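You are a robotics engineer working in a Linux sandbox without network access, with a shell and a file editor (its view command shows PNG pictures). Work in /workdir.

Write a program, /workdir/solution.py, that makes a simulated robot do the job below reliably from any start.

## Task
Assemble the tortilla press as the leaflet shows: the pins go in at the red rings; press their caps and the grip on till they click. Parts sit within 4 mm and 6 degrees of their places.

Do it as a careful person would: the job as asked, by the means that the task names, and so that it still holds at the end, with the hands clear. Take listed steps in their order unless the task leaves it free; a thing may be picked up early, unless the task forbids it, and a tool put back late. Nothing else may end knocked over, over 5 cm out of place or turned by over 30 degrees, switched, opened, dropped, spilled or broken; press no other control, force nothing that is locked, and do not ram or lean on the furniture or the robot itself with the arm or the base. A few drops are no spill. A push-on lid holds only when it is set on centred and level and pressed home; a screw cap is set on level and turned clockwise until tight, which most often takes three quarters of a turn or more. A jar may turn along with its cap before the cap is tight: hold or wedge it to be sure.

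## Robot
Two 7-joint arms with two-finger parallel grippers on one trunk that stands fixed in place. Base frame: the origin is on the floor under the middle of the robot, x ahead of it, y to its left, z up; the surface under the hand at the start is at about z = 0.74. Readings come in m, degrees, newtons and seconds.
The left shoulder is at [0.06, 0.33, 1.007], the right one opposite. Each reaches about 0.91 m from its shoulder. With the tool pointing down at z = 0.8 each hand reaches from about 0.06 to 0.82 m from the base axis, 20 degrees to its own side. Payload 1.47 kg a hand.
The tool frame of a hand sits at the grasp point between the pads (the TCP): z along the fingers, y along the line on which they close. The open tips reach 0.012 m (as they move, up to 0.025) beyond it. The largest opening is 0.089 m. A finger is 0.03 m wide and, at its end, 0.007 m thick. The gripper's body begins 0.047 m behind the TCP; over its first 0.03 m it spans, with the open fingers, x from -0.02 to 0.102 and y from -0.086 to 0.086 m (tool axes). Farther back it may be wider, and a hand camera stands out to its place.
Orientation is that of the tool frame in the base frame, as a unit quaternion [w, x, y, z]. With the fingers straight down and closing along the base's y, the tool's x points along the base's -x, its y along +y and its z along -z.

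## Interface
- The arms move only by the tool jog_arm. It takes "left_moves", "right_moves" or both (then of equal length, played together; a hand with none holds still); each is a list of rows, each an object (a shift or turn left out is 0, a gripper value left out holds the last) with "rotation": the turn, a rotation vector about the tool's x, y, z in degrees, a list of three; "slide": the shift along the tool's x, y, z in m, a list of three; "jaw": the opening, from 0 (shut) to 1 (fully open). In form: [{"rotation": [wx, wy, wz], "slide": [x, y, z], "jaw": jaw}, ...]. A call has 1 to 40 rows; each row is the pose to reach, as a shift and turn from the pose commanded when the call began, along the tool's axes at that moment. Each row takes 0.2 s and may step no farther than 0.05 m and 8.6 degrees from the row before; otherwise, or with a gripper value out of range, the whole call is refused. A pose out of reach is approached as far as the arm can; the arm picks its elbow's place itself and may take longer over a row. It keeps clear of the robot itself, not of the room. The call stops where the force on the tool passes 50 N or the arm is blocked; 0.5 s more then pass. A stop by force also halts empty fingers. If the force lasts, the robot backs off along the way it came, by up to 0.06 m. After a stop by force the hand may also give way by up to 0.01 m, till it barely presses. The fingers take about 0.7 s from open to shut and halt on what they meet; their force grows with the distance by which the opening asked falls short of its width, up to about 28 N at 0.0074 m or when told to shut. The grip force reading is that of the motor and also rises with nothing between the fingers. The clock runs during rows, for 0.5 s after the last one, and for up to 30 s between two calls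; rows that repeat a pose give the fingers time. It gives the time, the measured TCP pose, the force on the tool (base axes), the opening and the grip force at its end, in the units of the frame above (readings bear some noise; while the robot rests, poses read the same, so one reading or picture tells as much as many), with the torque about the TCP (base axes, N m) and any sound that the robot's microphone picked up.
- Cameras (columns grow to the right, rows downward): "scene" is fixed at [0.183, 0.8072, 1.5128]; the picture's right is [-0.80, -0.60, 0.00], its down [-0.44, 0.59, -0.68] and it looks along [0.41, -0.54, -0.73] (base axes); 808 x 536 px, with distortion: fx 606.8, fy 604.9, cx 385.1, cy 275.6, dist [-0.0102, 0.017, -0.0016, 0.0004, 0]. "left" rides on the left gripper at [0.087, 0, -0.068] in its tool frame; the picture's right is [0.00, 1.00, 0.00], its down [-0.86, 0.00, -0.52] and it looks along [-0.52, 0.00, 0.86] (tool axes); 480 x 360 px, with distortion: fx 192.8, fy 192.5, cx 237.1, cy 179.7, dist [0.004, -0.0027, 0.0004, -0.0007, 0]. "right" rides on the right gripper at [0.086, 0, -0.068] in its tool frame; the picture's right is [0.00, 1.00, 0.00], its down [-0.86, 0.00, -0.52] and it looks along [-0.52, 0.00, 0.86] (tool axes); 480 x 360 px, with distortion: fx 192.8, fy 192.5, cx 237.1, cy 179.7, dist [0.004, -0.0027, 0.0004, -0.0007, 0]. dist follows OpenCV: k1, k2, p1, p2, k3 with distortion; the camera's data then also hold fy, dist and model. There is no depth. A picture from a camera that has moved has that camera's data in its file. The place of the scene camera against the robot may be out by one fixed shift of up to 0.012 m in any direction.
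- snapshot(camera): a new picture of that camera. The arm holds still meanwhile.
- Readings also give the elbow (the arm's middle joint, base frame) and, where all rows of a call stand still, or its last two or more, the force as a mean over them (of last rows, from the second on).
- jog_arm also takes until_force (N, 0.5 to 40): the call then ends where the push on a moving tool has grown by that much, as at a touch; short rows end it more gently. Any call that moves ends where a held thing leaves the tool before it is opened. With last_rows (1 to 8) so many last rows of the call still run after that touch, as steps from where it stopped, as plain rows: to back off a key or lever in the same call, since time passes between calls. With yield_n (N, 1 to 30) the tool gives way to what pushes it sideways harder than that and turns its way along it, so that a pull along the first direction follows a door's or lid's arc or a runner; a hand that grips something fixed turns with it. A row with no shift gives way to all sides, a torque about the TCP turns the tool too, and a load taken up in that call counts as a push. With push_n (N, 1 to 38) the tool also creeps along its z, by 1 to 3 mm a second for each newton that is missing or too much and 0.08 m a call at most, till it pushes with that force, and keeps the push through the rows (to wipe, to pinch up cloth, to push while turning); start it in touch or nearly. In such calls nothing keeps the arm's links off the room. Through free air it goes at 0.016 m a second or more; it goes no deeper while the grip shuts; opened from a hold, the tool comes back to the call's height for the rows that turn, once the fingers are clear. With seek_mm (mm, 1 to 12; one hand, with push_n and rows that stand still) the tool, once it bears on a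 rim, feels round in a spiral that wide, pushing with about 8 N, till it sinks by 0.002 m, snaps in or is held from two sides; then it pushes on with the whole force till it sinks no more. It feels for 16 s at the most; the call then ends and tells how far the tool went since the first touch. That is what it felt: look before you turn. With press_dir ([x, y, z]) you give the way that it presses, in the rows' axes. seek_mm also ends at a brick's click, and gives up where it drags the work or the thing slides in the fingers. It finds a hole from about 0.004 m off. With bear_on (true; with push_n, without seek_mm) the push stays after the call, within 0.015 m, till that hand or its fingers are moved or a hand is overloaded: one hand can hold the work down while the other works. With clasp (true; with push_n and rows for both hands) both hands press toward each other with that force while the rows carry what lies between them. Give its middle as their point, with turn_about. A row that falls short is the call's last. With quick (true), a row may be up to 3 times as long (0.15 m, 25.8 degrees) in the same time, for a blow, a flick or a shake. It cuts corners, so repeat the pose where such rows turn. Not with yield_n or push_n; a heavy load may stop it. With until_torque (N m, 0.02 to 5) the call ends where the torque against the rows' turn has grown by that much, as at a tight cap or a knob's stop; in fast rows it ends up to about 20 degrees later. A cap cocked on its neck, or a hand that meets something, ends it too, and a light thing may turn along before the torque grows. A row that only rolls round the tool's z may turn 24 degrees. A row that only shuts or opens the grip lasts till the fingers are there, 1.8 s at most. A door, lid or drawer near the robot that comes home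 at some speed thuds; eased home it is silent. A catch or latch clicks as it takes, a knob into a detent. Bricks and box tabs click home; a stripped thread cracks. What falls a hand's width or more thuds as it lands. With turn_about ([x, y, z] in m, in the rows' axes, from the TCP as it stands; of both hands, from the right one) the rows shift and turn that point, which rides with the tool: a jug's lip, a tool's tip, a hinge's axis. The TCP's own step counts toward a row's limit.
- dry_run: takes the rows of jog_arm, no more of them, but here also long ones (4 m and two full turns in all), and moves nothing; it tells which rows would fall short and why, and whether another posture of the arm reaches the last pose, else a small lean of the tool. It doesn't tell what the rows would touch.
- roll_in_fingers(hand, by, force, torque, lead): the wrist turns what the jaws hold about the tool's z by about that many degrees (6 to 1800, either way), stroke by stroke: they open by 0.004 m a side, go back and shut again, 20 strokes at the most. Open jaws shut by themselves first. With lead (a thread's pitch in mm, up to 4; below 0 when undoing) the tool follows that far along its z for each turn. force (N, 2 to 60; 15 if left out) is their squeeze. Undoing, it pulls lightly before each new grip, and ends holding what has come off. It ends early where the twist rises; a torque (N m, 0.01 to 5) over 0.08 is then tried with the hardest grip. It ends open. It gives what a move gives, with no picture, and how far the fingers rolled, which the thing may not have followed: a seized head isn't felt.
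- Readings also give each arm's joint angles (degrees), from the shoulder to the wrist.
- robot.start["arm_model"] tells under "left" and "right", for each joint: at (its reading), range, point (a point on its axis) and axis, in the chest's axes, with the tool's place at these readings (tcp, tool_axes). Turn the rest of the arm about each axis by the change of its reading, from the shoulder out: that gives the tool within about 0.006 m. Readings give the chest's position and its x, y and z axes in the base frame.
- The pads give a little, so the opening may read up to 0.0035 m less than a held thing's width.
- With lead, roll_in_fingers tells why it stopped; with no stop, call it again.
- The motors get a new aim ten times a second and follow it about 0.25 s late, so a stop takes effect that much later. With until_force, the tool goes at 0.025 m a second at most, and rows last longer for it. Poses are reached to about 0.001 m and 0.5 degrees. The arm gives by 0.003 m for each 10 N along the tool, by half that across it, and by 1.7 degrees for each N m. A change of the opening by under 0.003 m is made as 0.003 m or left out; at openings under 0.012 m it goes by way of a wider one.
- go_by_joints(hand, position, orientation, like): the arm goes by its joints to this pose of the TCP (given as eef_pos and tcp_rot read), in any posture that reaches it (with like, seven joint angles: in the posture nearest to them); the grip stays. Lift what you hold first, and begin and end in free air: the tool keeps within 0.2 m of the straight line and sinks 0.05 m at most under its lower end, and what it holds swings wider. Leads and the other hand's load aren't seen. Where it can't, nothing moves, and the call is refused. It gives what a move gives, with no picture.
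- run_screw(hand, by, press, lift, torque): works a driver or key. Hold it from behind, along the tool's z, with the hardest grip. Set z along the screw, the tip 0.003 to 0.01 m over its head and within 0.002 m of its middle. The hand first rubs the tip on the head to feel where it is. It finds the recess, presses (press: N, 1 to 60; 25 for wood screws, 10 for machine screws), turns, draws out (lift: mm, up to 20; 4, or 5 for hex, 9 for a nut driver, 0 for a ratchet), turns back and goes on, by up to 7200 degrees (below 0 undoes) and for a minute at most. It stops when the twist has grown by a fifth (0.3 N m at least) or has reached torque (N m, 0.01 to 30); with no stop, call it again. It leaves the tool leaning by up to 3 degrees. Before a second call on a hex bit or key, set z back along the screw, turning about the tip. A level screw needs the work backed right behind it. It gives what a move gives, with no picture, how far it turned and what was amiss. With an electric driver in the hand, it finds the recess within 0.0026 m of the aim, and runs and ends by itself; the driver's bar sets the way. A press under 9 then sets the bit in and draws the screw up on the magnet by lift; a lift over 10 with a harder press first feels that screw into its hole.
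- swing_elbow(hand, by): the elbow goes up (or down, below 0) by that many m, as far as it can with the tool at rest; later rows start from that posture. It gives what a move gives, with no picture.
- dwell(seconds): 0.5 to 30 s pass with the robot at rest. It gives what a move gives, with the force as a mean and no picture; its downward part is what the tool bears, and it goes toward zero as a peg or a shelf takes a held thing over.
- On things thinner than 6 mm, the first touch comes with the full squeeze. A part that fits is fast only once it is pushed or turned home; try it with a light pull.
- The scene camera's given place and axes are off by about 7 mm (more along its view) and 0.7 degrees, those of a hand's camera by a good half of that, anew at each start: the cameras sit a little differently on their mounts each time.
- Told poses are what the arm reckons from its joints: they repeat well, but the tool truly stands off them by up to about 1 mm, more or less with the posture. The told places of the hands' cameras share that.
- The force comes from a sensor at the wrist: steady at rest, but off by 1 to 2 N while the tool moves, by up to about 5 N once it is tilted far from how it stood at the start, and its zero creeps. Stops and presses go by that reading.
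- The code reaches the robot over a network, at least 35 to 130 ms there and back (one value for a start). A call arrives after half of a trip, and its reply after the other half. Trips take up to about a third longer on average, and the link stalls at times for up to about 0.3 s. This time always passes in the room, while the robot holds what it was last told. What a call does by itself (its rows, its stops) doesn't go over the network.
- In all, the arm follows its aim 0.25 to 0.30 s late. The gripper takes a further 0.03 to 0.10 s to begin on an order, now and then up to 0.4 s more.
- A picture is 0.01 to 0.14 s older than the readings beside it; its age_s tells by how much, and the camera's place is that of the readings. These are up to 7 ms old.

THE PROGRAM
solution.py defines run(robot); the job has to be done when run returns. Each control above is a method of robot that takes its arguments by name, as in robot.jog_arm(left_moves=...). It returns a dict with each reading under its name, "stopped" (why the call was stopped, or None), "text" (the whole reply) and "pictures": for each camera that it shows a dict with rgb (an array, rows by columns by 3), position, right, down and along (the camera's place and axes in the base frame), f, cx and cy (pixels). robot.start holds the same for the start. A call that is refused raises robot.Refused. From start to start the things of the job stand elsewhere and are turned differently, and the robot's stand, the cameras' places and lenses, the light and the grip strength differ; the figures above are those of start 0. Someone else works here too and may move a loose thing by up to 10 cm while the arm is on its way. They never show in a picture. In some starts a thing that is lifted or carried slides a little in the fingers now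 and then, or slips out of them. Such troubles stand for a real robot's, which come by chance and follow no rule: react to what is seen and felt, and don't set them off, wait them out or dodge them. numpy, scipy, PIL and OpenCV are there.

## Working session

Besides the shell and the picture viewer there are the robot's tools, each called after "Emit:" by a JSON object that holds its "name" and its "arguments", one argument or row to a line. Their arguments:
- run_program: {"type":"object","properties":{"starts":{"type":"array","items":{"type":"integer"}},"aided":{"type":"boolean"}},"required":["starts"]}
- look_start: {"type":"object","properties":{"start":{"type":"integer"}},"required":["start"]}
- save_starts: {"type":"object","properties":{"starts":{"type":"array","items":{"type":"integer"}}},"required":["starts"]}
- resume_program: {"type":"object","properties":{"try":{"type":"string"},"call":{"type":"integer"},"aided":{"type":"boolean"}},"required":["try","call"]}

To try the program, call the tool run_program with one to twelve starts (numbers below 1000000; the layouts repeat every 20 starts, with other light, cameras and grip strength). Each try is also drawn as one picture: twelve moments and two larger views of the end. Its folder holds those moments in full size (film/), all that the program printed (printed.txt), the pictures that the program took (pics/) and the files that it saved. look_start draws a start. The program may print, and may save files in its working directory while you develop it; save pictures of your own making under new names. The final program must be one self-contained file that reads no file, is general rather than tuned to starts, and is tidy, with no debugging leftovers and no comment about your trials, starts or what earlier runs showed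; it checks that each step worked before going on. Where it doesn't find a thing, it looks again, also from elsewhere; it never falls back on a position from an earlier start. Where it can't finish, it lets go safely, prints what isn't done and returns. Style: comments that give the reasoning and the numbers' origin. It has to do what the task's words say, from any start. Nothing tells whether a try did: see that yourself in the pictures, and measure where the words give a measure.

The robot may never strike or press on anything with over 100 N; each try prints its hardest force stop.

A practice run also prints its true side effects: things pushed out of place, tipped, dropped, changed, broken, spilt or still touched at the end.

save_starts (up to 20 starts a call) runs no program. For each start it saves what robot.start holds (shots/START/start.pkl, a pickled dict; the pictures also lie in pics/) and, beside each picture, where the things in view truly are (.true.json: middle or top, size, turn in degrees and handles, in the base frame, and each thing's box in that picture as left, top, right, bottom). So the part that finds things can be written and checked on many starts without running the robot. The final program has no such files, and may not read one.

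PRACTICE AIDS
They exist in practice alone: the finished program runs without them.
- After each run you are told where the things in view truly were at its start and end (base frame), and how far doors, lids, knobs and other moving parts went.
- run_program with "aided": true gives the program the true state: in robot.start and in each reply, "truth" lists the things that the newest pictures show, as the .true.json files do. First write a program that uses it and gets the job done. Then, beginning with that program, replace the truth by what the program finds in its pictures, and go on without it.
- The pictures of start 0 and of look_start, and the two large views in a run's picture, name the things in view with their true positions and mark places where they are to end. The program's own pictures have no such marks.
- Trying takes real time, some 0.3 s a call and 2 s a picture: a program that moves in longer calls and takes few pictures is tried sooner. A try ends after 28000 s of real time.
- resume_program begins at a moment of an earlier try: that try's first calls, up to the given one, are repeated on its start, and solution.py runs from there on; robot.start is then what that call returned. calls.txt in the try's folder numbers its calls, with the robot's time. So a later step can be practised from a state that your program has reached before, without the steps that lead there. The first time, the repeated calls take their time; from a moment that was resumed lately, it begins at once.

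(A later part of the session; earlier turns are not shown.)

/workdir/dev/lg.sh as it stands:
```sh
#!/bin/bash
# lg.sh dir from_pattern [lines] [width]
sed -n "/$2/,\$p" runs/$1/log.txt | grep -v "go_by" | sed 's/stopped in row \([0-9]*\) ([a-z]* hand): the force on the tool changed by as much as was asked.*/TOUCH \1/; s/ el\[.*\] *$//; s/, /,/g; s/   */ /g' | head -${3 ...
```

```bash
cd /workdir; cat src/g_handler.py
```

```text
# ---------------------------------------------------------------------------------------- handling

# The force reading is off by up to 2 N in motion, and the base starts to slide at 4 to 7 N.
TOUCH, BUMP = 4.0, 10.0


class Handler:
    """Looks, moves and handles parts, and keeps the world up to date with all of it."""

    def __init__(self, robot):
        self.robot, self.arms, self.world = robot, Arms(robot), World()
        self.planner = Planner(self.world, self.arms)
        self.cameras = {hand: Camera() for hand in SIDE}
        self.latest = {hand: self.view_of(hand, robot.start) for hand in SIDE}
        self.busy = set()  # hands that must stay where they are while the other one moves
        self.sweeps = 0

    def held(self, hand):
        return next((part for part in self.world.parts if part.hand == hand), None)

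    def body(self, hand):
        return hand_shape(self.arms.opening[hand]), self.arms.tool[hand]

    def view_of(self, hand, reply):
        return View(reply["pictures"][hand], self.cameras[hand], self.arms.opening[hand], self.body(OTHER[hand]))

    def look(self, hand):
        view = self.latest[hand] = self.view_of(hand, self.robot.snapshot(camera=hand))
        self.arms.tool[hand] = view.tool
        self.track()
        return view

    def track(self):
        """Carry the held parts along with the hands, and notice when the jaws have closed on nothing."""
        for hand in SIDE:
            part = self.held(hand)
            if part:
                self.world.put(part, self.arms.tool[hand] @ inv(part.grasp))
                if self.arms.opening[hand] < part.width - 6 * MM:
                    part.hand = None
                    if part is not self.world.base:
                        part.pose, part.fallen = None, True
                    raise Setback(f"the {part.name} slipped out of the fingers")

    def feel(self, hand, waypoints, force, opening=None, pace=0.02):
        """Move until the force has grown by so much. Returns whether the move was cut short."""
        stopped = self.arms.follow(hand, waypoints, opening, pace, until_force=force)
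        self.track()
        return stopped is not None

    def creep(self, hand, waypoints, opening=None):
        """Move among the things, where nothing should be touched."""
        if self.feel(hand, waypoints, BUMP, opening):
            self.arms.failed[hand].append(waypoints[-1])
            raise Setback(f"the {hand} hand met something on its way")

    def clearance(self, hand, tool, opening):
        """The least gap that the hand and its load would have at a pose."""
        part = self.held(hand)
        obstacles = self.world.obstacles(part) + [self.body(OTHER[hand])]
        least = gap(hand_shape(opening), tool, obstacles)
        return min(least, gap(part.shape, tool @ inv(part.grasp), obstacles)) if part else least

    def aloft(self, hand, tool):
        """A pose raised until the hand and its load are at the cruising height."""
        part, corners = self.held(hand), hand_shape(self.arms.opening[hand]).corners
        if part:
            corners = np.vstack([corners, carry(inv(part.grasp), part.shape.corners)])
        return shifted(tool, UP * max(0, CRUISE - carry(tool, corners)[:, 2].min()))

    def route(self, hand, goal, opening, onward):
        """A clear way at the cruising height to above the goal: direct, higher, or nearer the robot.

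        A wrist that has been stretched out straight may have turned over; it then has to spin the contrary way.
        """
        start, top = self.arms.tool[hand], self.aloft(hand, goal)
        least = min(0.015, *(self.clearance(hand, end, opening) - MM for end in (start, top)))
        back = unit((shoulder(hand) - (start + top)[:3, 3] / 2) * (1, 1, 0))
        turned_over = abs(self.arms.roll[hand] - posture(hand, start)[1]) > 30
        for contrary in (False, True)[:1 + turned_over]:
            for inward, upward in ((0, 0), (0.05, 0.02), (0.1, 0.05), (0.18, 0.08)):
                ends = (shifted(end, inward * back + upward * UP) for end in (start, top))
                path = [self.aloft(hand, pose) for pose in self.arms.arc(hand, *ends, contrary)] + [top]
                if (all(self.clearance(hand, pose, opening) > least for pose in path)
                        and self.arms.reaches(hand, path + [goal, *onward])):
                    return path
        return None

    def travel(self, hand, goal, opening=None, onward=()):
        """Go up, across and down to a pose from which the `onward` ones are in reach."""
        if OTHER[hand] not in self.busy:
            self.clear_away(OTHER[hand])
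        self.fly(hand, goal, opening, onward)

    def fly(self, hand, goal, opening=None, onward=()):
        distance, angle = apart(self.arms.tool[hand], goal)
        if distance > 0.03 or angle > 15:
            self.straight(hand, self.aloft(hand, self.arms.tool[hand]))
            widest = max(self.arms.opening[hand], opening or 0)
            path = self.route(hand, goal, widest, onward)
            if path is None:
                self.arms.raise_elbow(hand)
                path = self.route(hand, goal, widest, onward)
            if path is None:
                self.arms.failed[hand] += list(onward) or [goal]
                raise Setback(f"the {hand} arm finds no way to where it is needed")
            stopped = self.arms.follow(hand, path, opening)
            self.track()
            if stopped:
                raise Setback(f"the {hand} arm was stopped on its way")
        self.straight(hand, goal, opening)

    def straight(self, hand, goal, opening=None):
        distance, angle = apart(self.arms.tool[hand], goal)
        if distance > 2 * MM or angle > 1 or (opening is not None and abs(opening - self.arms.opening[hand]) > 4 * MM):
            self.creep(hand, [goal], opening)

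    def park(self, hand):
        """Take a hand out of the way, to its own side, with its last joint in mid-range."""
        spot = tool_at((0.4, 0.52 * SIDE[hand], 1.0), 130 * SIDE[hand])
        if apart(self.arms.tool[hand], spot)[0] > 0.02:
            self.fly(hand, spot)
            self.arms.reset_posture(hand)

    def clear_away(self, hand):
        """Park a hand, even if the other arm is in its way or one of its joints is wound to the end."""
        with contextlib.suppress(Setback):
            return self.park(hand)
        with contextlib.suppress(Setback):
            self.park(OTHER[hand])
            return self.park(hand)
        # Going by the joints, the tool may sink by 50 mm.
        self.creep(hand, [shifted(self.aloft(hand, self.arms.tool[hand]), 0.07 * UP)])
        self.arms.reset_posture(hand)
        return self.park(hand)

    def observe(self, points, distance, rays, coming=()):
        """Picture some points with a free hand: if possible from that far and along one of the `rays`.

        The hand also keeps clear of the poses to which the other one is `coming`.
        """
        hands = [hand for hand in SIDE if hand not in self.busy and not self.held(hand)]
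        leans = [(0, 0)] + [size * frame(yaw=way)[:2, 0] for size in (20, 40) for way in range(0, 360, 45)]
        turns = np.array([tool_at((0, 0, 0), spin, lean) for spin in range(0, 360, 30) for lean in leans])
        # The points may come in mid-picture, or 20 degrees above or below it.
        aims = [carry(TOLD_MOUNT, distance * scale * unit(np.array([0, down, 1])))
                for scale in (1, 1.3, 1.7) for down in (-0.36, 0, 0.36)]
        tools = np.vstack([shifted(turns, points.mean(0) - turns[:, :3, :3] @ aim) for aim in aims])
        sights = points.mean(0) - (tools @ TOLD_MOUNT)[:, :3, 3]
        costs = 8 * (1 - (unit(sights) @ unit(np.array(rays)).T).max(1)) + 2 * (norm(sights, axis=1) / distance - 1)
        costs = np.tile(costs, (len(hands), 1))
        for table, hand in zip(costs, hands):
            table += self.planner.effort(hand, tools) + norm(tools[:, :3, 3] - self.arms.tool[hand][:3, 3], axis=1)
            table += np.abs(posture(hand, tools)[1] - self.arms.roll[hand]) / 400
            if OTHER[hand] not in hands:
                table += 3 * np.max([crowding(hand, tools, pose) for pose in (self.arms.tool[OTHER[hand]], *coming)], 0)

        def outlook(side, k):
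            hand = hands[side]
            fixed = [] if OTHER[hand] in hands else [self.body(OTHER[hand])]
            if gap(hand_shape(OPEN), tools[k], self.world.obstacles() + fixed) < 0.025:
                return np.inf, None
            shown = self.latest[hand].moved(tools[k], fixed).shows(points, self.world.things()).mean()
            return 3 * (1 - shown), (hand, tools[k])

        choice = cheapest(costs, outlook)[1]
        if choice is None:
            raise Setback("there is no place to look from")
        self.travel(*choice, OPEN)
        return self.look(choice[0])

    def inspect(self, part, ray=-UP):
        """A picture that a part fills well, of the sides that face upward."""
        points = part.shape.points[part.shape.rank < 120 / len(part.shape.rank)]
        size = norm(part.shape.high - part.shape.low)
        return self.observe(carry(part.pose, points) + 3 * MM * UP, 0.14 + 0.35 * size, [ray])

    def look_about(self, part, ray):
        """A picture of all within 0.1 m of where a part last was, from high enough to clear it."""
        place = (*part.last_pose[:2, 3], BENCH + (0.05 if part.fallen else 0.01))
        return self.observe(rod([(0, 200)], 12, axis=2) + place, 0.27, [ray])

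    def sweep(self):
        """Picture the bench from three sides with each free hand, from 0.28 m above it.

        Each time the hands stand elsewhere, a little higher and turned another way.
        """
        views, (aside, rise, turn) = [], np.multiply((0.06, 0.03, -35), (0, 1, -1, 0.5)[self.sweeps % 4])
        self.sweeps += 1
        for hand, stops in (("left", ((0.62, 0.38, 90), (0.60, 0.30, 180), (0.58, 0.25, 270))),
                            ("right", ((0.62, -0.1, -90), (0.64, -0.1, -180), (0.58, -0.03, -270)))):
            for x, y, spin in stops if hand not in self.busy and not self.held(hand) else ():
                tools = [tool_at((x - back, y + aside * SIDE[hand], 0.95 + abs(rise)), spin + turn * SIDE[hand])
                         for back in (0, 0.05, 0.1, 0.15)]
                tool = next((t for t in tools if gap(hand_shape(OPEN), t, self.world.room) > 0.02), tools[-1])
                with contextlib.suppress(Setback):  # a view that cannot be had is left out
                    self.travel(hand, tool, OPEN)
                    views.append(self.look(hand))
        return views

    def survey(self):
        """Learn the cameras' offsets and colours, the room, and where the parts lie."""
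        world, views = self.world, list(self.latest.values())
        for view in views:
            learn_wood([view])
        world.map_room(views)
        views += self.sweep()
        for camera in self.cameras.values():
            calibrate_on_fingers([view for view in views if view.camera is camera])
            learn_wood([view for view in views if view.camera is camera])
        world.map_room(views)
        # Until the cameras are calibrated their views disagree, so each part is first fitted in one.
        calibrate_on_parts([part for part in world.parts[:4] if world.search(part, views, 1)], views)
        world.take_stock(views)
        calibrate_on_parts([part for part in world.parts[:6] if part.pose is not None], views)

    def hunt(self, part):
        """Look for a part round its last place, from two sides, and then all over the bench."""
        views, ray = [], -UP
        for _ in range(0 if part.last_pose is None else 2):
            with contextlib.suppress(Setback):
                views.append(self.look_about(part, ray))
                # Views from two sides agree only on a part that lies as it should.
                if self.world.recognise(part, views[-1:] if part.fallen else views):
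                    return True
                ray = unit(views[-1].eye - part.last_pose[:3, 3]) * (1, 1, 0) - UP
        views += self.sweep()
        return self.world.recognise(part, views) or (part.fallen and self.world.search(part, views, 1))

    def locate(self, part):
        """Find a part again, and if it fell, see from three sides how it has come to lie."""
        def from_three_sides(picture):
            views = []
            for ray in ((0, 0, -1), (0.6, 0.6, -1), (0.6, -0.6, -1)):
                with contextlib.suppress(Setback):
                    views.append(picture(part, ray))
            return views

        # The lid and the lever do not roll away, but they may lie tilted on the press, where no colour shows them.
        if part.fallen and part.kind.nose:
            if self.world.find_fallen(part, from_three_sides(self.look_about), 0.035, CONVINCING):
                return
        found = self.hunt(part)
        if found and part.fallen:
            found = self.world.find_fallen(part, from_three_sides(self.inspect), 0.012, FAIR)
        if not found:
            part.pose = None if part is not self.world.base else part.pose
            raise Setback(f"the {part.name} is not to be found")

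    def find_front(self, part):
        """Look at a part until its nose shows or, from low down, its bore.

        If neither does, the front is the end that the looks taken together speak for.
        """
        evidence = 0
        for look in range(4 if part in self.world.caps else 2):
            ahead = part.pose[:3, 0]
            view = self.inspect(part, -UP if part.kind.nose else -ahead * (1, 1, 0) - 0.7 * UP)
            fit, pose, turned, signs = self.world.front_signs(part, view)
            if not fit and not look:
                self.locate(part)
                raise Setback(f"the {part.name} is not where it was")
            if not fit:
                break
            evidence = signs + abs(evidence) * (pose[:3, 0] @ ahead)
            self.world.put(part, pose if evidence > 0 else turned)
            if (abs(signs) if part.kind.nose else signs) > PLAIN:
                break
        part.front_known = True

    def pick(self, part, hand, grasp, width):
        """Hover over a part, measure it afresh, and take it."""
        planned = part.pose
        self.travel(hand, planned @ grasp @ HOVER, width + SPARE, [planned @ grasp])
        if not self.world.recognise(part, [self.look(hand)]):
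            self.arms.failed[hand].append(planned @ grasp)  # perhaps it is only hard to see from here
            self.locate(part)
            raise Setback(f"the {part.name} was not where it had been")
        distance, angle = apart(planned, part.pose)
        if distance > 0.008 or angle > 12:
            raise Setback(f"the {part.name} has moved")
        part.front_known = True
        self.creep(hand, [part.pose @ grasp @ HOVER, part.pose @ grasp])
        self.arms.set_jaw(hand, 0)
        # The reading may be up to 3.5 mm under the width.
        if not -5 * MM < self.arms.opening[hand] - width < 2.5 * MM:
            self.let_go(hand, width)
            part.pose = None if part.fallen else part.pose
            raise Setback(f"the fingers missed the {part.name}")
        # The pads centre and square the part; only what lies in their plane stays as it was.
        slip = untwist(inv(grasp) @ inv(part.pose) @ self.arms.tool[hand]) * (1, 0, 1, 0, 1, 0)
        part.hand, part.grasp, part.width, part.origin = hand, grasp @ twist(slip), width, part.pose
        part.fallen = False
        self.track()

    def let_go(self, hand, width):
        part = self.held(hand)
        if part:
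            part.hand = None
        self.arms.set_jaw(hand, max(width, self.arms.opening[hand]) + RELEASE)
        self.feel(hand, [self.arms.tool[hand] @ HOVER], BUMP)

    def check_hold(self, part, view):
        """Measure how a part sits in the fingers: as it was taken, unless it has plainly slid."""
        tool = self.arms.tool[part.hand]
        told = 0.2 if view.camera is self.cameras[part.hand] else 1.5  # the two arms disagree a little
        droop = 7 if part in self.world.pins else 0.7  # only a pin is held far from its centre of mass
        firm, loose = (spread(part.pose, tool @ frame(z=0.015), (slide, told, slide), (told / 3, turn, told / 3))
                       for slide, turn in ((1.5, droop), (8, 12)))
        fit, pose = self.world.refit(part, part.pose, [view], firm, loose)
        if fit > FAIR:
            part.pose, part.grasp = pose, inv(pose) @ tool

    def lay_down(self, part, pose):
        hand = part.hand
        self.travel(hand, shifted(pose, 0.03 * UP) @ part.grasp, onward=[pose @ part.grasp])
        self.check_hold(part, self.look(hand))
        self.feel(hand, [shifted(pose, rise * UP) @ part.grasp for rise in (0.03, 0)], TOUCH)
        if part.pose[2, 3] > pose[2, 3] + 8 * MM:
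            self.world.bare[norm(PLAN - pose[:2, 3], axis=2) < 0.08] = 0
            raise Setback(f"something lies where the {part.name} was to be put down")
        self.let_go(hand, part.width)
        self.world.put(part, pose)
        if abs(pose[2, 0]) > 0.3:  # it was set down on an edge, to fall over
            part.pose, part.fallen = None, True

    def drag_clear(self, part):
        """Slide a part away from what keeps the fingers from its sides; the pads grip better than the bench."""
        plan = self.planner.way_out(part)
        if plan is None:
            raise Setback(f"there is no way to take the {part.name}")
        hand, tool, shift = plan
        self.travel(hand, tool @ HOVER, 0, [tool, shifted(tool, shift)])
        self.feel(hand, [shifted(tool, -3 * MM * UP)], TOUCH, pace=0.004)
        self.arms.follow(hand, [shifted(self.arms.tool[hand], shift)], pace=0.004, push_n=TOUCH)
        self.feel(hand, [self.arms.tool[hand] @ HOVER], BUMP)
        part.pose, part.fallen = None, True

    def put_aside(self, part):
        """Lay a held part on bare bench, or else back where it came from."""
        plan = self.planner.into_open(part)
        self.lay_down(part, plan[3] if plan else part.origin)

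    def fetch(self, part, goal):
        """Get a part into a hand, held so that it can go on to the goal. Returns its pose there."""
        for _ in range(4):
            if part.hand:
                plan = self.planner.transfer(part, part.pose, goal)[1] if part.front_known else None
                if plan:
                    return plan[3]
                self.put_aside(part)
            if part.pose is None:
                self.locate(part)
            if not (part.front_known or part.upended):
                self.find_front(part)
            plan, final = self.planner.first_leg(part, goal)
            if plan is None:
                self.drag_clear(part)
                continue
            self.pick(part, *plan[:3])
            if final:
                return plan[3]
            self.lay_down(part, plan[3])
        raise Setback(f"the {part.name} cannot be taken the right way")
```

```bash
cd /workdir; dev/lg.sh 028_start99 "STEP lever" 140 170; head -30 runs/028_start99/log.txt | grep SURVEY; grep SURVEY runs/028_start99/log.txt
```

```text
STEP lever
 FIND_FRONT lever
 # 163 t405 jog 10.0 L [711.4,193.4,897.1] 150/20 w88.5 F[-0.13,-0.04,0.41] 
 # 165 t408 jog L [583.3,-23.2,899.6] 150/20 w88.5 F[0.01,-0.3,0.43]
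 # 166 t410 jog 10.0 L [583.9,-24.3,882.7] 150/20 w88.5 F[0.05,0.1,0.34] 
 # 167 snap left
 fit lever 0.86 [0.2,-0.5,-0.4] [-0.0,0.1,-0.1]
 fit lever 0.81 [0.0,-0.0,-0.2] [0.0,-0.1,0.0]
 signs 0.86 0.7
 PLAN lever left [632.3,-44.8,775.0] 178/15 -> [620.4,96.0,852.5] 180/15 final
 PICK lever
 # 168 t413 jog 10.0 L [584.0,-24.4,900.0] 150/20 w88.5 F[-0.15,-0.03,0.39] 
 # 170 t416 jog L [621.1,-44.5,890.1] 178/15 w44.7 F[-0.08,-0.01,0.5]
 # 171 t420 jog 10.0 L [620.8,-43.7,818.9] 178/15 w44.7 F[-0.32,-0.14,0.25] 
 # 172 snap left
 fit lever 0.82 [0.3,-0.3,-0.5] [0.0,0.0,-0.0]
 # 173 t423 jog 10.0 L [631.6,-44.9,774.7] 178/15 w44.7 F[-0.29,0.0,0.44] 
 # 174 t425 jog L [631.6,-44.7,774.9] 178/15 w36.0 F[-0.48,0.01,0.72]
 # 175 t429 jog 10.0 L [632.1,-45.0,844.3] 178/15 w0.0 F[0.0,0.0,0.6] stopped in row 4 (left hand): the held thing left the tool; the commanded pose is now the measured o
PRINT lever: the lever slipped out of the fingers
 LOCATE lever
 # 176 t432 jog 10.0 L [631.9,-44.5,902.3] 178/15 w0.0 F[-0.25,0.02,0.13] 
 # 178 t435 jog L [536.5,-45.3,962.8] -180/20 w88.7 F[-0.42,-0.2,0.31]
 # 179 snap left
 # 181 t441 jog L [555.3,-90.9,935.3] 60/20 w88.7 F[-0.17,0.02,0.3]
 # 182 snap left
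 # 184 t447 jog L [522.4,56.4,920.6] 150/40 w88.7 F[-0.53,0.15,0.47]
 # 185 snap left
 fit lever 0.76 [0.3,0.1,0.1] [-0.1,-0.7,0.2]
 FALLEN True 0.035 [635.4,-61.6,757.2] ypr [-91.0,89.0,3.0] 0.76
 PLAN lever right [637.2,-75.4,782.2] 175/1 -> [780.2,-187.0,778.2] -90/50 stage
 PICK lever
 # 187 t459 jog L [400.3,520.4,1001.1] 130/0 w88.7 F[-0.11,0.5,0.23]
 # 190 t468 jog R [637.1,-75.0,899.2] 175/1 w36.0 F[0.13,0.45,-0.07]
 # 191 t472 jog 10.0 R [637.7,-74.3,826.8] 175/1 w36.0 F[-0.2,0.41,0.22] 
 # 192 snap right
 fit lever 0.27 [0.2,9.2,-0.8] [0.1,0.0,0.0]
 fit lever 0.86 [-12.0,-1.3,17.5] [-0.8,90.0,0.8]
 fit lever 0.36 [-14.8,3.0,17.6] [-0.8,90.0,0.8]
 # 193 t476 jog 10.0 R [636.7,-74.1,782.5] 175/0 w36.0 F[-0.26,0.26,0.02] 
 # 194 t478 jog R [636.8,-74.2,782.6] 175/0 w28.0 F[-0.25,0.31,0.34]
 LAY_DOWN lever
 # 195 t484 jog 10.0 R [636.2,-74.8,917.7] 175/0 w28.0 F[-0.31,0.33,-1.0] 
 # 197 t491 jog R [779.8,-186.0,913.3] -90/50 w28.0 F[-0.23,0.46,-0.96]
 # 198 t496 jog 10.0 R [780.5,-188.0,808.3] -90/50 w28.0 F[-0.26,0.61,-0.83] 
 # 199 snap right
 fit lever 0.46 [1.0,-1.1,0.2] [0.0,0.0,0.1]
 fit lever 0.48 [1.9,-0.8,0.0] [-0.1,0.0,2.3]
 # 200 t499 jog 4.0 R [779.5,-185.2,780.9] -90/50 w28.0 F[-1.07,-0.36,2.39] 
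 # 201 t500 jog R [778.7,-185.6,778.7] -90/50 w32.8 F[-0.45,0.32,0.4]
 # 202 t503 jog 10.0 R [744.5,-185.0,808.0] -90/50 w32.5 F[-0.47,0.57,0.18] 
 LOCATE lever
 # 203 t508 jog 10.0 R [744.6,-185.3,908.4] -90/50 w32.5 F[-0.5,0.44,0.22] 
 # 205 t514 jog R [691.5,-189.7,963.9] -180/20 w88.7 F[-0.3,0.43,0.17]
 # 206 snap right
 # 208 t519 jog R [733.8,-243.7,943.4] 90/20 w88.7 F[-0.3,0.29,-0.04]
 # 209 snap right
 # 211 t523 jog R [676.7,-88.4,920.5] 150/40 w88.7 F[-0.37,0.36,0.23]
 # 212 snap right
 fit lever 0.65 [-0.7,-0.2,-1.7] [-0.2,2.3,0.1]
 FALLEN True 0.035 [789.1,-189.2,738.5] ypr [0.0,-1.0,1.0] 0.65
 FIND_FRONT lever
 # 214 t532 jog R [773.0,-154.1,891.4] -180/20 w88.7 F[-0.45,0.33,0.0]
 # 215 t534 jog 10.0 R [773.1,-155.5,878.2] -180/20 w88.7 F[-0.34,0.37,0.0] 
 # 216 snap right
 fit lever 0.68 [-1.0,0.4,-0.0] [-0.0,0.0,-0.6]
 fit lever 0.55 [-0.0,2.1,0.0] [0.0,-0.0,-0.0]
 signs 0.68 0.43
PRINT lever: there is no way to bring the lever to its place
 # 217 t536 jog 10.0 R [773.2,-155.0,890.5] -180/20 w88.7 F[-0.4,0.2,-0.08] 
 # 219 t541 jog R [397.8,-518.4,999.8] -130/0 w88.7 F[-0.88,0.14,-0.18]
 # 220 t542 jog 10.0 R [400.8,-520.4,999.9] -130/0 w88.7 F[-0.6,0.29,-0.01] 
 # 223 t548 jog L [619.9,440.0,980.4] 55/0 w88.7 F[-0.22,0.03,0.24]
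 # 224 snap left
 # 226 t552 jog L [599.5,361.2,980.2] 144/0 w88.7 F[-0.12,-0.09,0.11]
 # 227 snap left
 # 229 t557 jog L [580.1,310.7,980.3] -125/0 w88.7 F[0.05,0.02,0.13]
 # 230 snap left
 # 232 t563 jog L [400.7,520.0,1001.5] 130/0 w88.7 F[-0.22,-0.09,0.25]
 # 235 t569 jog R [620.4,-159.6,979.7] -55/0 w88.7 F[-0.3,0.12,-0.1]
 # 236 snap right
 # 238 t573 jog R [638.9,-159.9,980.0] -145/0 w88.7 F[-0.52,0.06,-0.02]
 # 239 snap right
 # 241 t578 jog R [580.8,-89.2,980.2] 125/0 w88.7 F[-0.55,0.17,-0.06]
 # 242 snap right
 STOCK
PRINT lever: there is no way to bring the lever to its place
PRINT lever: there is no way to bring the lever to its place
PRINT lever: there is no way to bring the lever to its place
 # 244 t597 jog R [397.9,-519.3,998.0] -130/0 w88.7 F[-0.75,-0.25,-0.25]
 # 245 t598 jog 10.0 R [400.2,-520.0,1000.0] -130/0 w88.7 F[-0.54,-0.05,-0.25] 
 # 248 t604 jog L [619.7,319.9,979.7] 125/0 w88.7 F[0.09,-0.29,0.41]
 # 249 snap left
 # 251 t608 jog L [600.2,240.4,980.3] -145/0 w88.7 F[-0.22,-0.03,0.26]
 # 252 snap left
 # 254 t613 jog L [580.3,190.2,979.8] -55/0 w88.7 F[-0.03,-0.09,0.16]
 # 255 snap left
 # 257 t620 jog L [400.8,521.3,1000.6] 130/0 w88.7 F[0.08,-0.02,0.26]
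 # 260 t627 jog R [620.3,-40.5,977.8] -125/0 w88.7 F[-0.37,0.22,0.06]
 # 261 t628 jog 10.0 R [619.5,-39.9,980.1] -125/0 w88.7 F[-0.63,0.25,-0.23] 
 # 262 snap right
 # 264 t633 jog R [640.1,-39.0,979.0] 145/0 w88.7 F[-0.67,0.09,-0.09]
 # 265 snap right
 # 267 t637 jog R [580.3,30.5,980.3] 55/0 w88.7 F[-0.51,0.05,0.12]
 # 268 snap right
 STOCK
PRINT lever: there is no way to bring the lever to its place
PRINT lever: there is no way to bring the lever to its place
PRINT lever: there is no way to bring the lever to its place
 # 270 t658 jog R [449.2,-369.2,994.4] -178/0 w88.7 F[-0.61,-0.08,-0.13]
 # 271 t662 jog R [399.6,-519.1,1001.2] -130/0 w88.7 F[-0.53,-0.16,-0.09]
PRINT Not done: lever,lever's pin,lever's pin's cap,grip
PRINT calls 272 real 941 cpu 73
SURVEY base[661, 96, 741]/-91 lid[590, 383, 740]/-59 lever[636, -45, 740]/-92 grip[673, -139, 752]/-168 pin[592, -193, 760]/96 pin[539, -200, 760]/96 cap[571, -238, 750]/105 cap[621, -251, 750]/124
SURVEY base[661, 96, 741]/-91 lid[590, 383, 740]/-59 lever[636, -45, 740]/-92 grip[673, -139, 752]/-168 pin[592, -193, 760]/96 pin[539, -200, 760]/96 cap[571, -238, 750]/105 cap[621, -251, 750]/124
```

```bash
cd /workdir; cat src/e_arms.py; sed -n 1,188p src/b_parts.py
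```

```text
# -------------------------------------------------------------------------------------------- arms

FINGERS_DOWN = np.diag([-1.0, 1, -1, 1])  # with the camera looking along x


def tool_at(place, spin=0.0, lean=(0.0, 0.0)):
    """A tool pose: fingers down, the camera facing `spin`, then leant by a rotation vector's x and y."""
    turn = Rotation.from_rotvec([*lean, 0], degrees=True) * Rotation.from_euler("z", spin, degrees=True)
    return pose_of(place, turn) @ FINGERS_DOWN


def spin_and_lean(tool):
    fingers = tool[:3, 2]
    lean = unit(np.cross(-UP, fingers))[:2] * np.degrees(np.arccos(np.clip(-fingers[2], -1, 1)))
    return heading((inv(tool_at((0, 0, 0), 0, lean)) @ tool)[:, 0] * (1, -1, 1, 1)), lean


def shoulder(hand):
    return np.array([0.06, 0.33 * SIDE[hand], 1.007])


def posture(hand, tools):
    """Estimate the shoulder-to-wrist distance, the last joint's angle, the wrist and the raised elbow.

    Lengths are those of robot.start["arm_model"]: upper arm 0.298, forearm 0.351 with its axis 13
    degrees off that line, and the wrist 0.247 behind the TCP and 0.076 beside the tool's axis.
    """
    axis = tools[..., :3, 2]
    flange = tools[..., :3, 3] - 0.247 * axis - shoulder(hand)

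    def across(vector):
        return vector - (vector * axis).sum(-1, keepdims=True) * axis

    def rising(vector, pitch):
        return np.concatenate([unit(vector[..., :2]) * np.cos(pitch), np.sin(pitch)], -1)

    outward = offset = unit(across(flange))
    for _ in range(3):
        wrist = flange - 0.076 * offset
        span = norm(wrist, axis=-1, keepdims=True)
        bend = np.arccos(np.clip((span ** 2 + 0.351 ** 2 - 0.298 ** 2) / (2 * span * 0.351), -1, 1))
        pitch = np.arcsin(wrist[..., 2:] / span) - bend
        # The elbow swings a little to keep the wrist outward.
        offset = unit(across(rising(wrist, pitch - np.radians(13))) + 0.35 * outward)
    roll = np.arctan2((tools[..., :3, 1] * offset).sum(-1), (tools[..., :3, 0] * offset).sum(-1))
    elbow = wrist - 0.351 * rising(wrist, pitch)
    return span[..., 0], SIDE[hand] * np.degrees(roll), wrist + shoulder(hand), elbow + shoulder(hand)


def limb(hand, tools):
    """Points along the camera, the hand and the forearm."""
    wrist, elbow = (point[..., None, :] for point in posture(hand, tools)[2:])
    on_hand = carry(tools, np.array([(0.08, 0, -0.08), (0, 0, -0.09), (0, 0, -0.17), (0, 0, -0.25)]))
    return np.concatenate([on_hand, wrist + (elbow - wrist) * np.c_[[0, 0.25, 0.5, 0.75, 1]]], -2)


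class Arms:
    """The robot's readings and its plain moves."""

    def __init__(self, robot):
        self.robot = robot
        self.tool, self.opening, self.force, self.roll = {}, {}, {}, {}
        self.failed = {hand: [] for hand in SIDE}  # poses that proved out of reach
        self.clicked = False
        self.read(robot.start)

    def read(self, reply):
        for hand in SIDE:
            w, x, y, z = reply[f"{hand}_tcp_rot"]
            self.tool[hand] = pose_of(reply[f"{hand}_eef_pos"], Rotation.from_quat([x, y, z, w]))
            self.opening[hand] = reply[f"{hand}_width"]
            self.force[hand] = np.array(reply.get(f"{hand}_mean force", reply[f"{hand}_force"]))
            self.roll[hand] = reply[f"{hand}_joint angles"][6]
        self.clicked |= any(sound in str(reply.get("heard")) for sound in ("snap", "click"))
        return reply.get("stopped")

    def strain(self, hand, tools):
        """A cost for poses near the end of the reach (0.649) or of the last joint, or far from upright."""
        span, roll = posture(hand, tools)[:2]
        lean = np.degrees(np.arccos(np.clip(-tools[..., 2, 2], -1, 1)))
        cost = 1.5 * ramp(span, 0.55, 0.635) ** 2 + ramp(np.abs(roll), 110, 168) ** 2 + 0.4 * (lean / 45) ** 2
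        out = (span > 0.635) | (span < 0.27) | (np.abs(roll) > 168) | (lean > 56)
        for pose in self.failed[hand]:
            out |= norm(tools[..., :3, :] - pose[:3], axis=-2) @ (1, 1, 1, 6) < 0.9
        return np.where(out, np.inf, cost)

    def rows(self, hand, poses):
        rows, last = [], np.zeros(3)
        for pose in poses:
            step = untwist(inv(self.tool[hand]) @ pose)
            turn = np.degrees(step[3:])
            last = min((turn, turn - 360 * unit(turn)), key=lambda option: norm(option - last))
            rows.append({"slide": step[:3].tolist(), "rotation": last.tolist()})
        return rows

    def follow(self, hand, waypoints, opening=None, pace=0.035, **options):
        """Go through the waypoints at `pace` metres a row. Returns why the move stopped, or None."""
        poses, last = [], self.tool[hand]
        for waypoint in waypoints:
            distance, angle = apart(last, waypoint)
            count = int(max(distance / pace, angle / 7.5)) + 1
            poses += [between(last, waypoint, (k + 1) / count) for k in range(count)]
            last = waypoint
        while poses:
            chunk, poses = poses[:30], poses[30:]
            rows = self.rows(hand, chunk + chunk[-1:] * 2)  # repeated rows let the arm settle
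            if opening is not None:
                rows[0]["jaw"] = float(np.clip(opening / OPEN, 0, 1))
            stopped = self.read(self.robot.jog_arm(**{f"{hand}_moves": rows}, **options))
            distance, angle = apart(self.tool[hand], chunk[-1])
            if stopped or distance > 0.01 or angle > 5:
                return stopped or "the arm fell short"
        return None

    def set_jaw(self, hand, opening):
        self.read(self.robot.jog_arm(**{f"{hand}_moves": [{"jaw": float(np.clip(opening / OPEN, 0, 1))}] * 2}))

    def shift_both(self, shifts):
        """Shift the aim of each hand, in the base frame, and read the forces at rest."""
        count = int(max(map(norm, shifts.values())) / 0.005) + 1
        moves = {f"{hand}_moves": [{"slide": (self.tool[hand][:3, :3].T @ shift * min(1, k / count)).tolist()}
                                   for k in range(1, count + 4)] for hand, shift in shifts.items()}
        return self.read(self.robot.jog_arm(**moves))

    def reaches(self, hand, waypoints):
        if len(waypoints) > 40:  # the most that one call takes
            waypoints = waypoints[1:-4:2] + waypoints[-4:]
        reply = self.robot.dry_run(**{f"{hand}_moves": self.rows(hand, waypoints)})
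        return "fall short" not in reply["text"]

    def raise_elbow(self, hand):
        self.read(self.robot.swing_elbow(hand=hand, by=0.2))

    def reset_posture(self, hand):
        """Long turns make the elbow drift inward: bring it up and a little out again, in free air."""
        tool = self.tool[hand]
        bearing = -SIDE[hand] * heading(tool[:3, 3] - shoulder(hand))
        x, y, z, w = Rotation.from_matrix(tool[:3, :3]).as_quat()
        like = [float(bearing - 20), 20, 25, 100, -10, 75, float(posture(hand, tool)[1])]
        with contextlib.suppress(self.robot.Refused):
            self.read(self.robot.go_by_joints(hand=hand, position=tool[:3, 3].tolist(), orientation=[w, x, y, z],
                                              like=like))

    def arc(self, hand, start, goal, contrary=False):
        """Poses from one to the other, spinning the way round that suits the last joint, or the contrary one."""
        (spin, lean), (end_spin, end_lean) = spin_and_lean(start), spin_and_lean(goal)
        expected = SIDE[hand] * (posture(hand, goal)[1] - self.roll[hand])
        turn = expected + wrap(end_spin - spin - expected)
        turn -= 360 * np.sign(turn) * contrary
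        count = int(max(norm(goal[:3, 3] - start[:3, 3]) / 0.03, (abs(turn) + norm(end_lean - lean)) / 13)) + 1
        return [tool_at(start[:3, 3] + share * (goal[:3, 3] - start[:3, 3]), spin + share * turn,
                        lean + share * (end_lean - lean)) for share in np.linspace(0, 1, count + 1)]


# ------------------------------------------------------------------------------------------ models
# All dimensions were measured on pictures of the parts and of the gripper, taken from many sides.

OPEN = 0.089  # largest opening
PAD_HALF_WIDTH, PAD_LENGTH, PAD_THICKNESS = 14.8, 38, 7.4
# The told place of either hand camera in its tool frame (picture right, down, along).
TOLD_MOUNT = twist(np.array([0.0866, 0, -0.0679, -0.4259, -0.4262, 1.5286]))


def tip_reach(opening):
    """How far the fingertips stand beyond the TCP: they swing on 55 mm links, 12 mm when open."""
    return (12 + np.sqrt(55 ** 2 - (opening / MM / 2 - 9) ** 2) - 42.04) * MM


@lru_cache(maxsize=None)
def _hand_shape(millimetres, with_camera):
    tip, y, x = tip_reach(millimetres * MM) / MM, millimetres / 2, PAD_HALF_WIDTH
    root = tip - PAD_LENGTH
    solids = [box((-20, 20), (-50, 50), (-47, -80))]
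    for k in (1, -1):
        solids += [box((-x, x), (k * y, k * (y + PAD_THICKNESS)), (tip, root)),
                   box((-10, 10), (k * y, k * (y + 11.5)), (tip - 12, root)),
                   np.vstack([box((-17, 17), (k * y, k * (y + 17)), (root, -60)),
                              box((-17, 17), (k * (y + 42),), (root - 18, -60))])]
    if with_camera:
        solids += [np.vstack([box((-20, 20), (-50, 50), (-80,)), box((-42, 42), (-52, 52), (-110, -170))]),
                   rod([(-300, 104), (-170, 104)], 8, axis=2),
                   np.vstack([box((65, 115), (-25, 25), (-52, -105)), box((30,), (-12, 12), (-130, -150))])]
    return Shape(solids, spacing=6 * MM)


def hand_shape(opening, with_camera=True):
    """Fingers, links and body in the tool frame; with the camera also the wrist."""
    return _hand_shape(int(round(np.clip(opening, 0, OPEN) / MM)), with_camera)


class Pinch:
    """Two opposite faces that the pads can take: the frame's y is the line of closing."""

    def __init__(self, pose, width, half_x, half_z, slides):
        self.pose, self.width, self.slides = pose, width * MM, slides
        self.face = box(np.arange(1 - half_x, half_x, 2), (0,), np.linspace(-0.9, 0.9, 7) * half_z)
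        self.most_covered = min(1, PAD_HALF_WIDTH / half_x)


class Kind:
    """What is known about one sort of part.

    outlines: for the search, (poses in which it can lie on a level, height, rectangles of its top view);
              the first pose is the usual one, and the others come about only by a fall
    turns:    angles by which an outline is ambiguous
    bore:     where along x its mouth is, and how wide
    nose:     how many of its solids, the last ones, tell its front from its back
    symmetry: the least turn that leaves it looking the same
    """

    def __init__(self, shape, colour, outlines=(), turns=(0,), pinches=(), bore=None, nose=0, symmetry=np.eye(4)):
        self.shape, self.colour, self.outlines = shape, colour, outlines
        self.turns, self.pinches, self.bore = turns, pinches, bore
        self.symmetries = [np.linalg.matrix_power(symmetry, k) for k in range(8)]
        self.nose = Part("nose", Kind(Shape(shape.solids[-nose:], spacing=2 * MM), colour)) if nose else None
        self.body = Shape(shape.solids[:-nose], spacing=1) if nose else None
        self.steel = (shape.solid_of == 1) & (colour == "grey")  # the edge points of a pin's shaft
        # Points well inside the solids: wherever they are seen, the part's colour must show.
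        middles = np.array([solid.mean(0) for solid in shape.solids])
        keep = (shape.solid_of >= 0) & (shape.rank < 150 / len(shape.rank))
        self.inside = 0.6 * shape.points[keep] + 0.4 * middles[shape.solid_of[keep]]


# The press frame has its origin on the bench under the middle of the plate, x toward the red
# rings and y toward the short posts. Both bores are given as (y, z).
LID_BORE, LEVER_BORE = (116.5, 54.8), (-117.2, 91.2)
POST_INNER, POST_OUTER, POST_NEAR, POST_FAR = 19.6, 41.4, 97, 137
PLATE_TOP, LID_SEAT, RING = 28.9, 29.9, 33  # rounded edges make the plate look lower than it is
RIB_TOP, LID_HOLE = 46.0, (116.3, 24.3)  # in the lid's frame: origin under the middle of its plate
LEVER_HALF, LEVER_HIGH, LEVER_HOLE = 97, 27.5, (-79.4, 14.2)  # origin under the middle of the bar
PEG_END = 126
HEAD_HALF, PIN_END = 8.3, 107  # pins, caps and the grip point along x, the way that they go on
CAP_HALF, CAP_DEPTH = 9.3, 13
GRIP_HALF = 34.9


def post_outline(side, bore):
    """One post as a solid and its circles; both bores lie 20 mm under the tops of their posts."""
    (y, z), end = bore, np.sign(bore[0])
    solid = box((side * POST_INNER, side * POST_OUTER), (end * POST_NEAR, end * POST_FAR), (4, z + 19.5))
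    circles = [(np.array([side * POST_OUTER, y, z]), (side, 0, 0), 11),
               (np.array([side * POST_INNER, y, z]), (-side, 0, 0), 11)]
    return solid, circles + [(np.array([POST_OUTER, y, z]), (1, 0, 0), RING)] * (side > 0)


def landmark_kinds(bore):
    """What a hand sees past its load at either end of a bore: the red ring, and the far post."""
    ring = rod([(POST_OUTER - 0.2, RING), (POST_OUTER, RING)], 32, at=(0, *bore))
    post, holes = post_outline(-1, bore)
    return Kind(Shape([ring], post_outline(1, bore)[1][:1]), "red"), Kind(Shape([post], holes), "brown")


def base_kind():
    solids, circles, pinches = [box((-94.6, 94.6), (-94.6, 94.6), (4, PLATE_TOP))], [], []
    for bore in (LID_BORE, LEVER_BORE):
        end = np.sign(bore[0])
        solids.append(box((-POST_INNER, POST_INNER), (end * POST_NEAR, end * POST_FAR), (4, 27.2)))
        for side in (1, -1):
            solid, its_circles = post_outline(side, bore)
            solids.append(solid)
            circles += its_circles
            # To slide the base, the pads take the top 30 mm of a post across its 40 mm side.
            pinches.append(Pinch(frame(*solid.mean(0)[:2], solid[:, 2].max() - 15 * MM), 40, 11, 15, (0,)))
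    outline = ([np.eye(4)], PLATE_TOP, [(-95, 95, -95, 95), (-41, 41, -137, 137)])
    return Kind(Shape(solids, circles), "brown", [outline], (0, 90, 180, 270), pinches, nose=2)


def lid_kind():
    half = 17.7
    shape = Shape([box((-94.5, 94.5), (-94.5, 94.5), (0, 16.6)),
                   box((-half, half), (-84.5, 98), (16.6, RIB_TOP)),
                   box((-half, half), (99.3, 135), (5, RIB_TOP))],
                  [(np.array([k * half, *LID_HOLE]), (k, 0, 0), 11) for k in (1, -1)])
    # The tongue puts the centre of mass 9 mm off the middle of the plate.
    pinch = Pinch(frame(0, 9 * MM, 32 * MM, yaw=90), 2 * half, 15, 14, (0,))
    outline = ([np.eye(4)], 17, [(-95, 95, -95, 95), (-18, 18, 95, 135)])
    return Kind(shape, "tan", [outline], (0, 90, 180, 270), [pinch], nose=1)


def lever_kind():
    half, middle = 17.8, LEVER_HOLE[1]
    shape = Shape([box((-half, half), (-LEVER_HALF, LEVER_HALF), (0, LEVER_HIGH)),
                   rod([(LEVER_HALF, 11.6), (PEG_END - 4, 11.6), (PEG_END, 8)], 16, 1, (0, 0, middle))],
                  [(np.array([k * half, *LEVER_HOLE]), (k, 0, 0), 11) for k in (1, -1)])
    pinches = [Pinch(frame(0, 3 * MM, 14 * MM, yaw=90), 2 * half, 94, 13, range(-30, 61, 15))]
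    pinches.append(Pinch(frame(0, 3 * MM, 14 * MM, yaw=90, roll=90), LEVER_HIGH, 94, 17, (-15, 0, 15)))
    rests = [np.eye(4), frame(-middle * MM, 0, half * MM, pitch=90)]
    outline = (rests, 20, [(-18, 18, -97, 97), (-6, 6, 97, 126)])
    return Kind(shape, "tan", [outline], (0, 180), pinches, nose=1, symmetry=frame(z=2 * middle * MM, pitch=180))


def flats(width, half_length, slides, rolls=(0,)):
    """Pinches on opposite flats of an octagon that lies along x; a flat is 0.414 widths wide."""
    return [Pinch(frame(roll=roll), width, half_length, 0.207 * width, slides) for roll in rolls]


def pin_kind():
    shape = Shape([rod([(-HEAD_HALF, 21), (HEAD_HALF, 21)], 8),
                   rod([(HEAD_HALF, 9.9), (PIN_END - 5, 9.9), (PIN_END, 5.6)], 16)], spacing=3 * MM)
    # It lies level in its rest; on the bench it dips by (21 - 9.9) / 2 over its shaft's length.
    rectangles = [(-8, 8, -10, 10), (8, 106, -5, 5)]
    outlines = [([frame(z=11 * MM, pitch=3.4)], 9, rectangles), ([frame(z=20.3 * MM)], 20, rectangles)]
    return Kind(shape, "grey", outlines, (0,), flats(21, HEAD_HALF, range(-15, 16, 3)), symmetry=frame(roll=45))


def cap_kind():
    shape = Shape([rod([(-CAP_HALF - 1.5, 18), (-CAP_HALF, 21), (CAP_HALF, 21)], 8)], spacing=2.5 * MM)
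    rests = [frame(z=10.5 * MM), frame(z=CAP_HALF * MM, pitch=90), frame(z=(CAP_HALF + 1.5) * MM, pitch=-90)]
    pinches = flats(21, CAP_HALF, range(-15, 16, 3), (0, 45, 90, 135))
    pinches.append(Pinch(frame(x=-0.7 * MM, yaw=90), 2 * CAP_HALF + 1.5, 8, 8, (-5, 0, 5)))
    outline = (rests, 11, [(-11, 11, -11, 11)])
    return Kind(shape, "dark", [outline], range(0, 180, 30), pinches, (CAP_HALF, 10.3), symmetry=frame(roll=45))


def grip_kind():
    shape = Shape([rod([(-GRIP_HALF, 17), (6 - GRIP_HALF, 24.6), (GRIP_HALF, 24.6)], 8)], spacing=3 * MM)
    outline = ([frame(z=12.5 * MM)], 13, [(-35, 35, -13, 13)])
    pinches = flats(24.9, GRIP_HALF, range(-15, 16, 5))
    return Kind(shape, "red", [outline], (0, 180), pinches, (GRIP_HALF, 14), symmetry=frame(roll=45))


def rest_kind():
    shape = Shape([box((k * 22, k * 30), (-41.8, 41.8), (0, 20.8)) for k in (1, -1)])
    return Kind(shape, "tan")


class Part:
    """One thing on the bench."""

    def __init__(self, name, kind):
        self.name, self.kind, self.shape = name, kind, kind.shape
        self.pose = self.last_pose = self.seat = None
        self.front_known = False  # from afar, the two ends of most parts look alike
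        self.fallen = False  # if so it may stand on end, or lie tilted on something
        # While it is held: by which hand, the tool's pose in the part's frame, the width, and whence.
        self.hand = self.grasp = self.width = self.origin = None

    @property
    def upended(self):
        """Whether it stands on its end or, the lever, on its side."""
        return abs(self.pose[2, 0]) > 0.8
```

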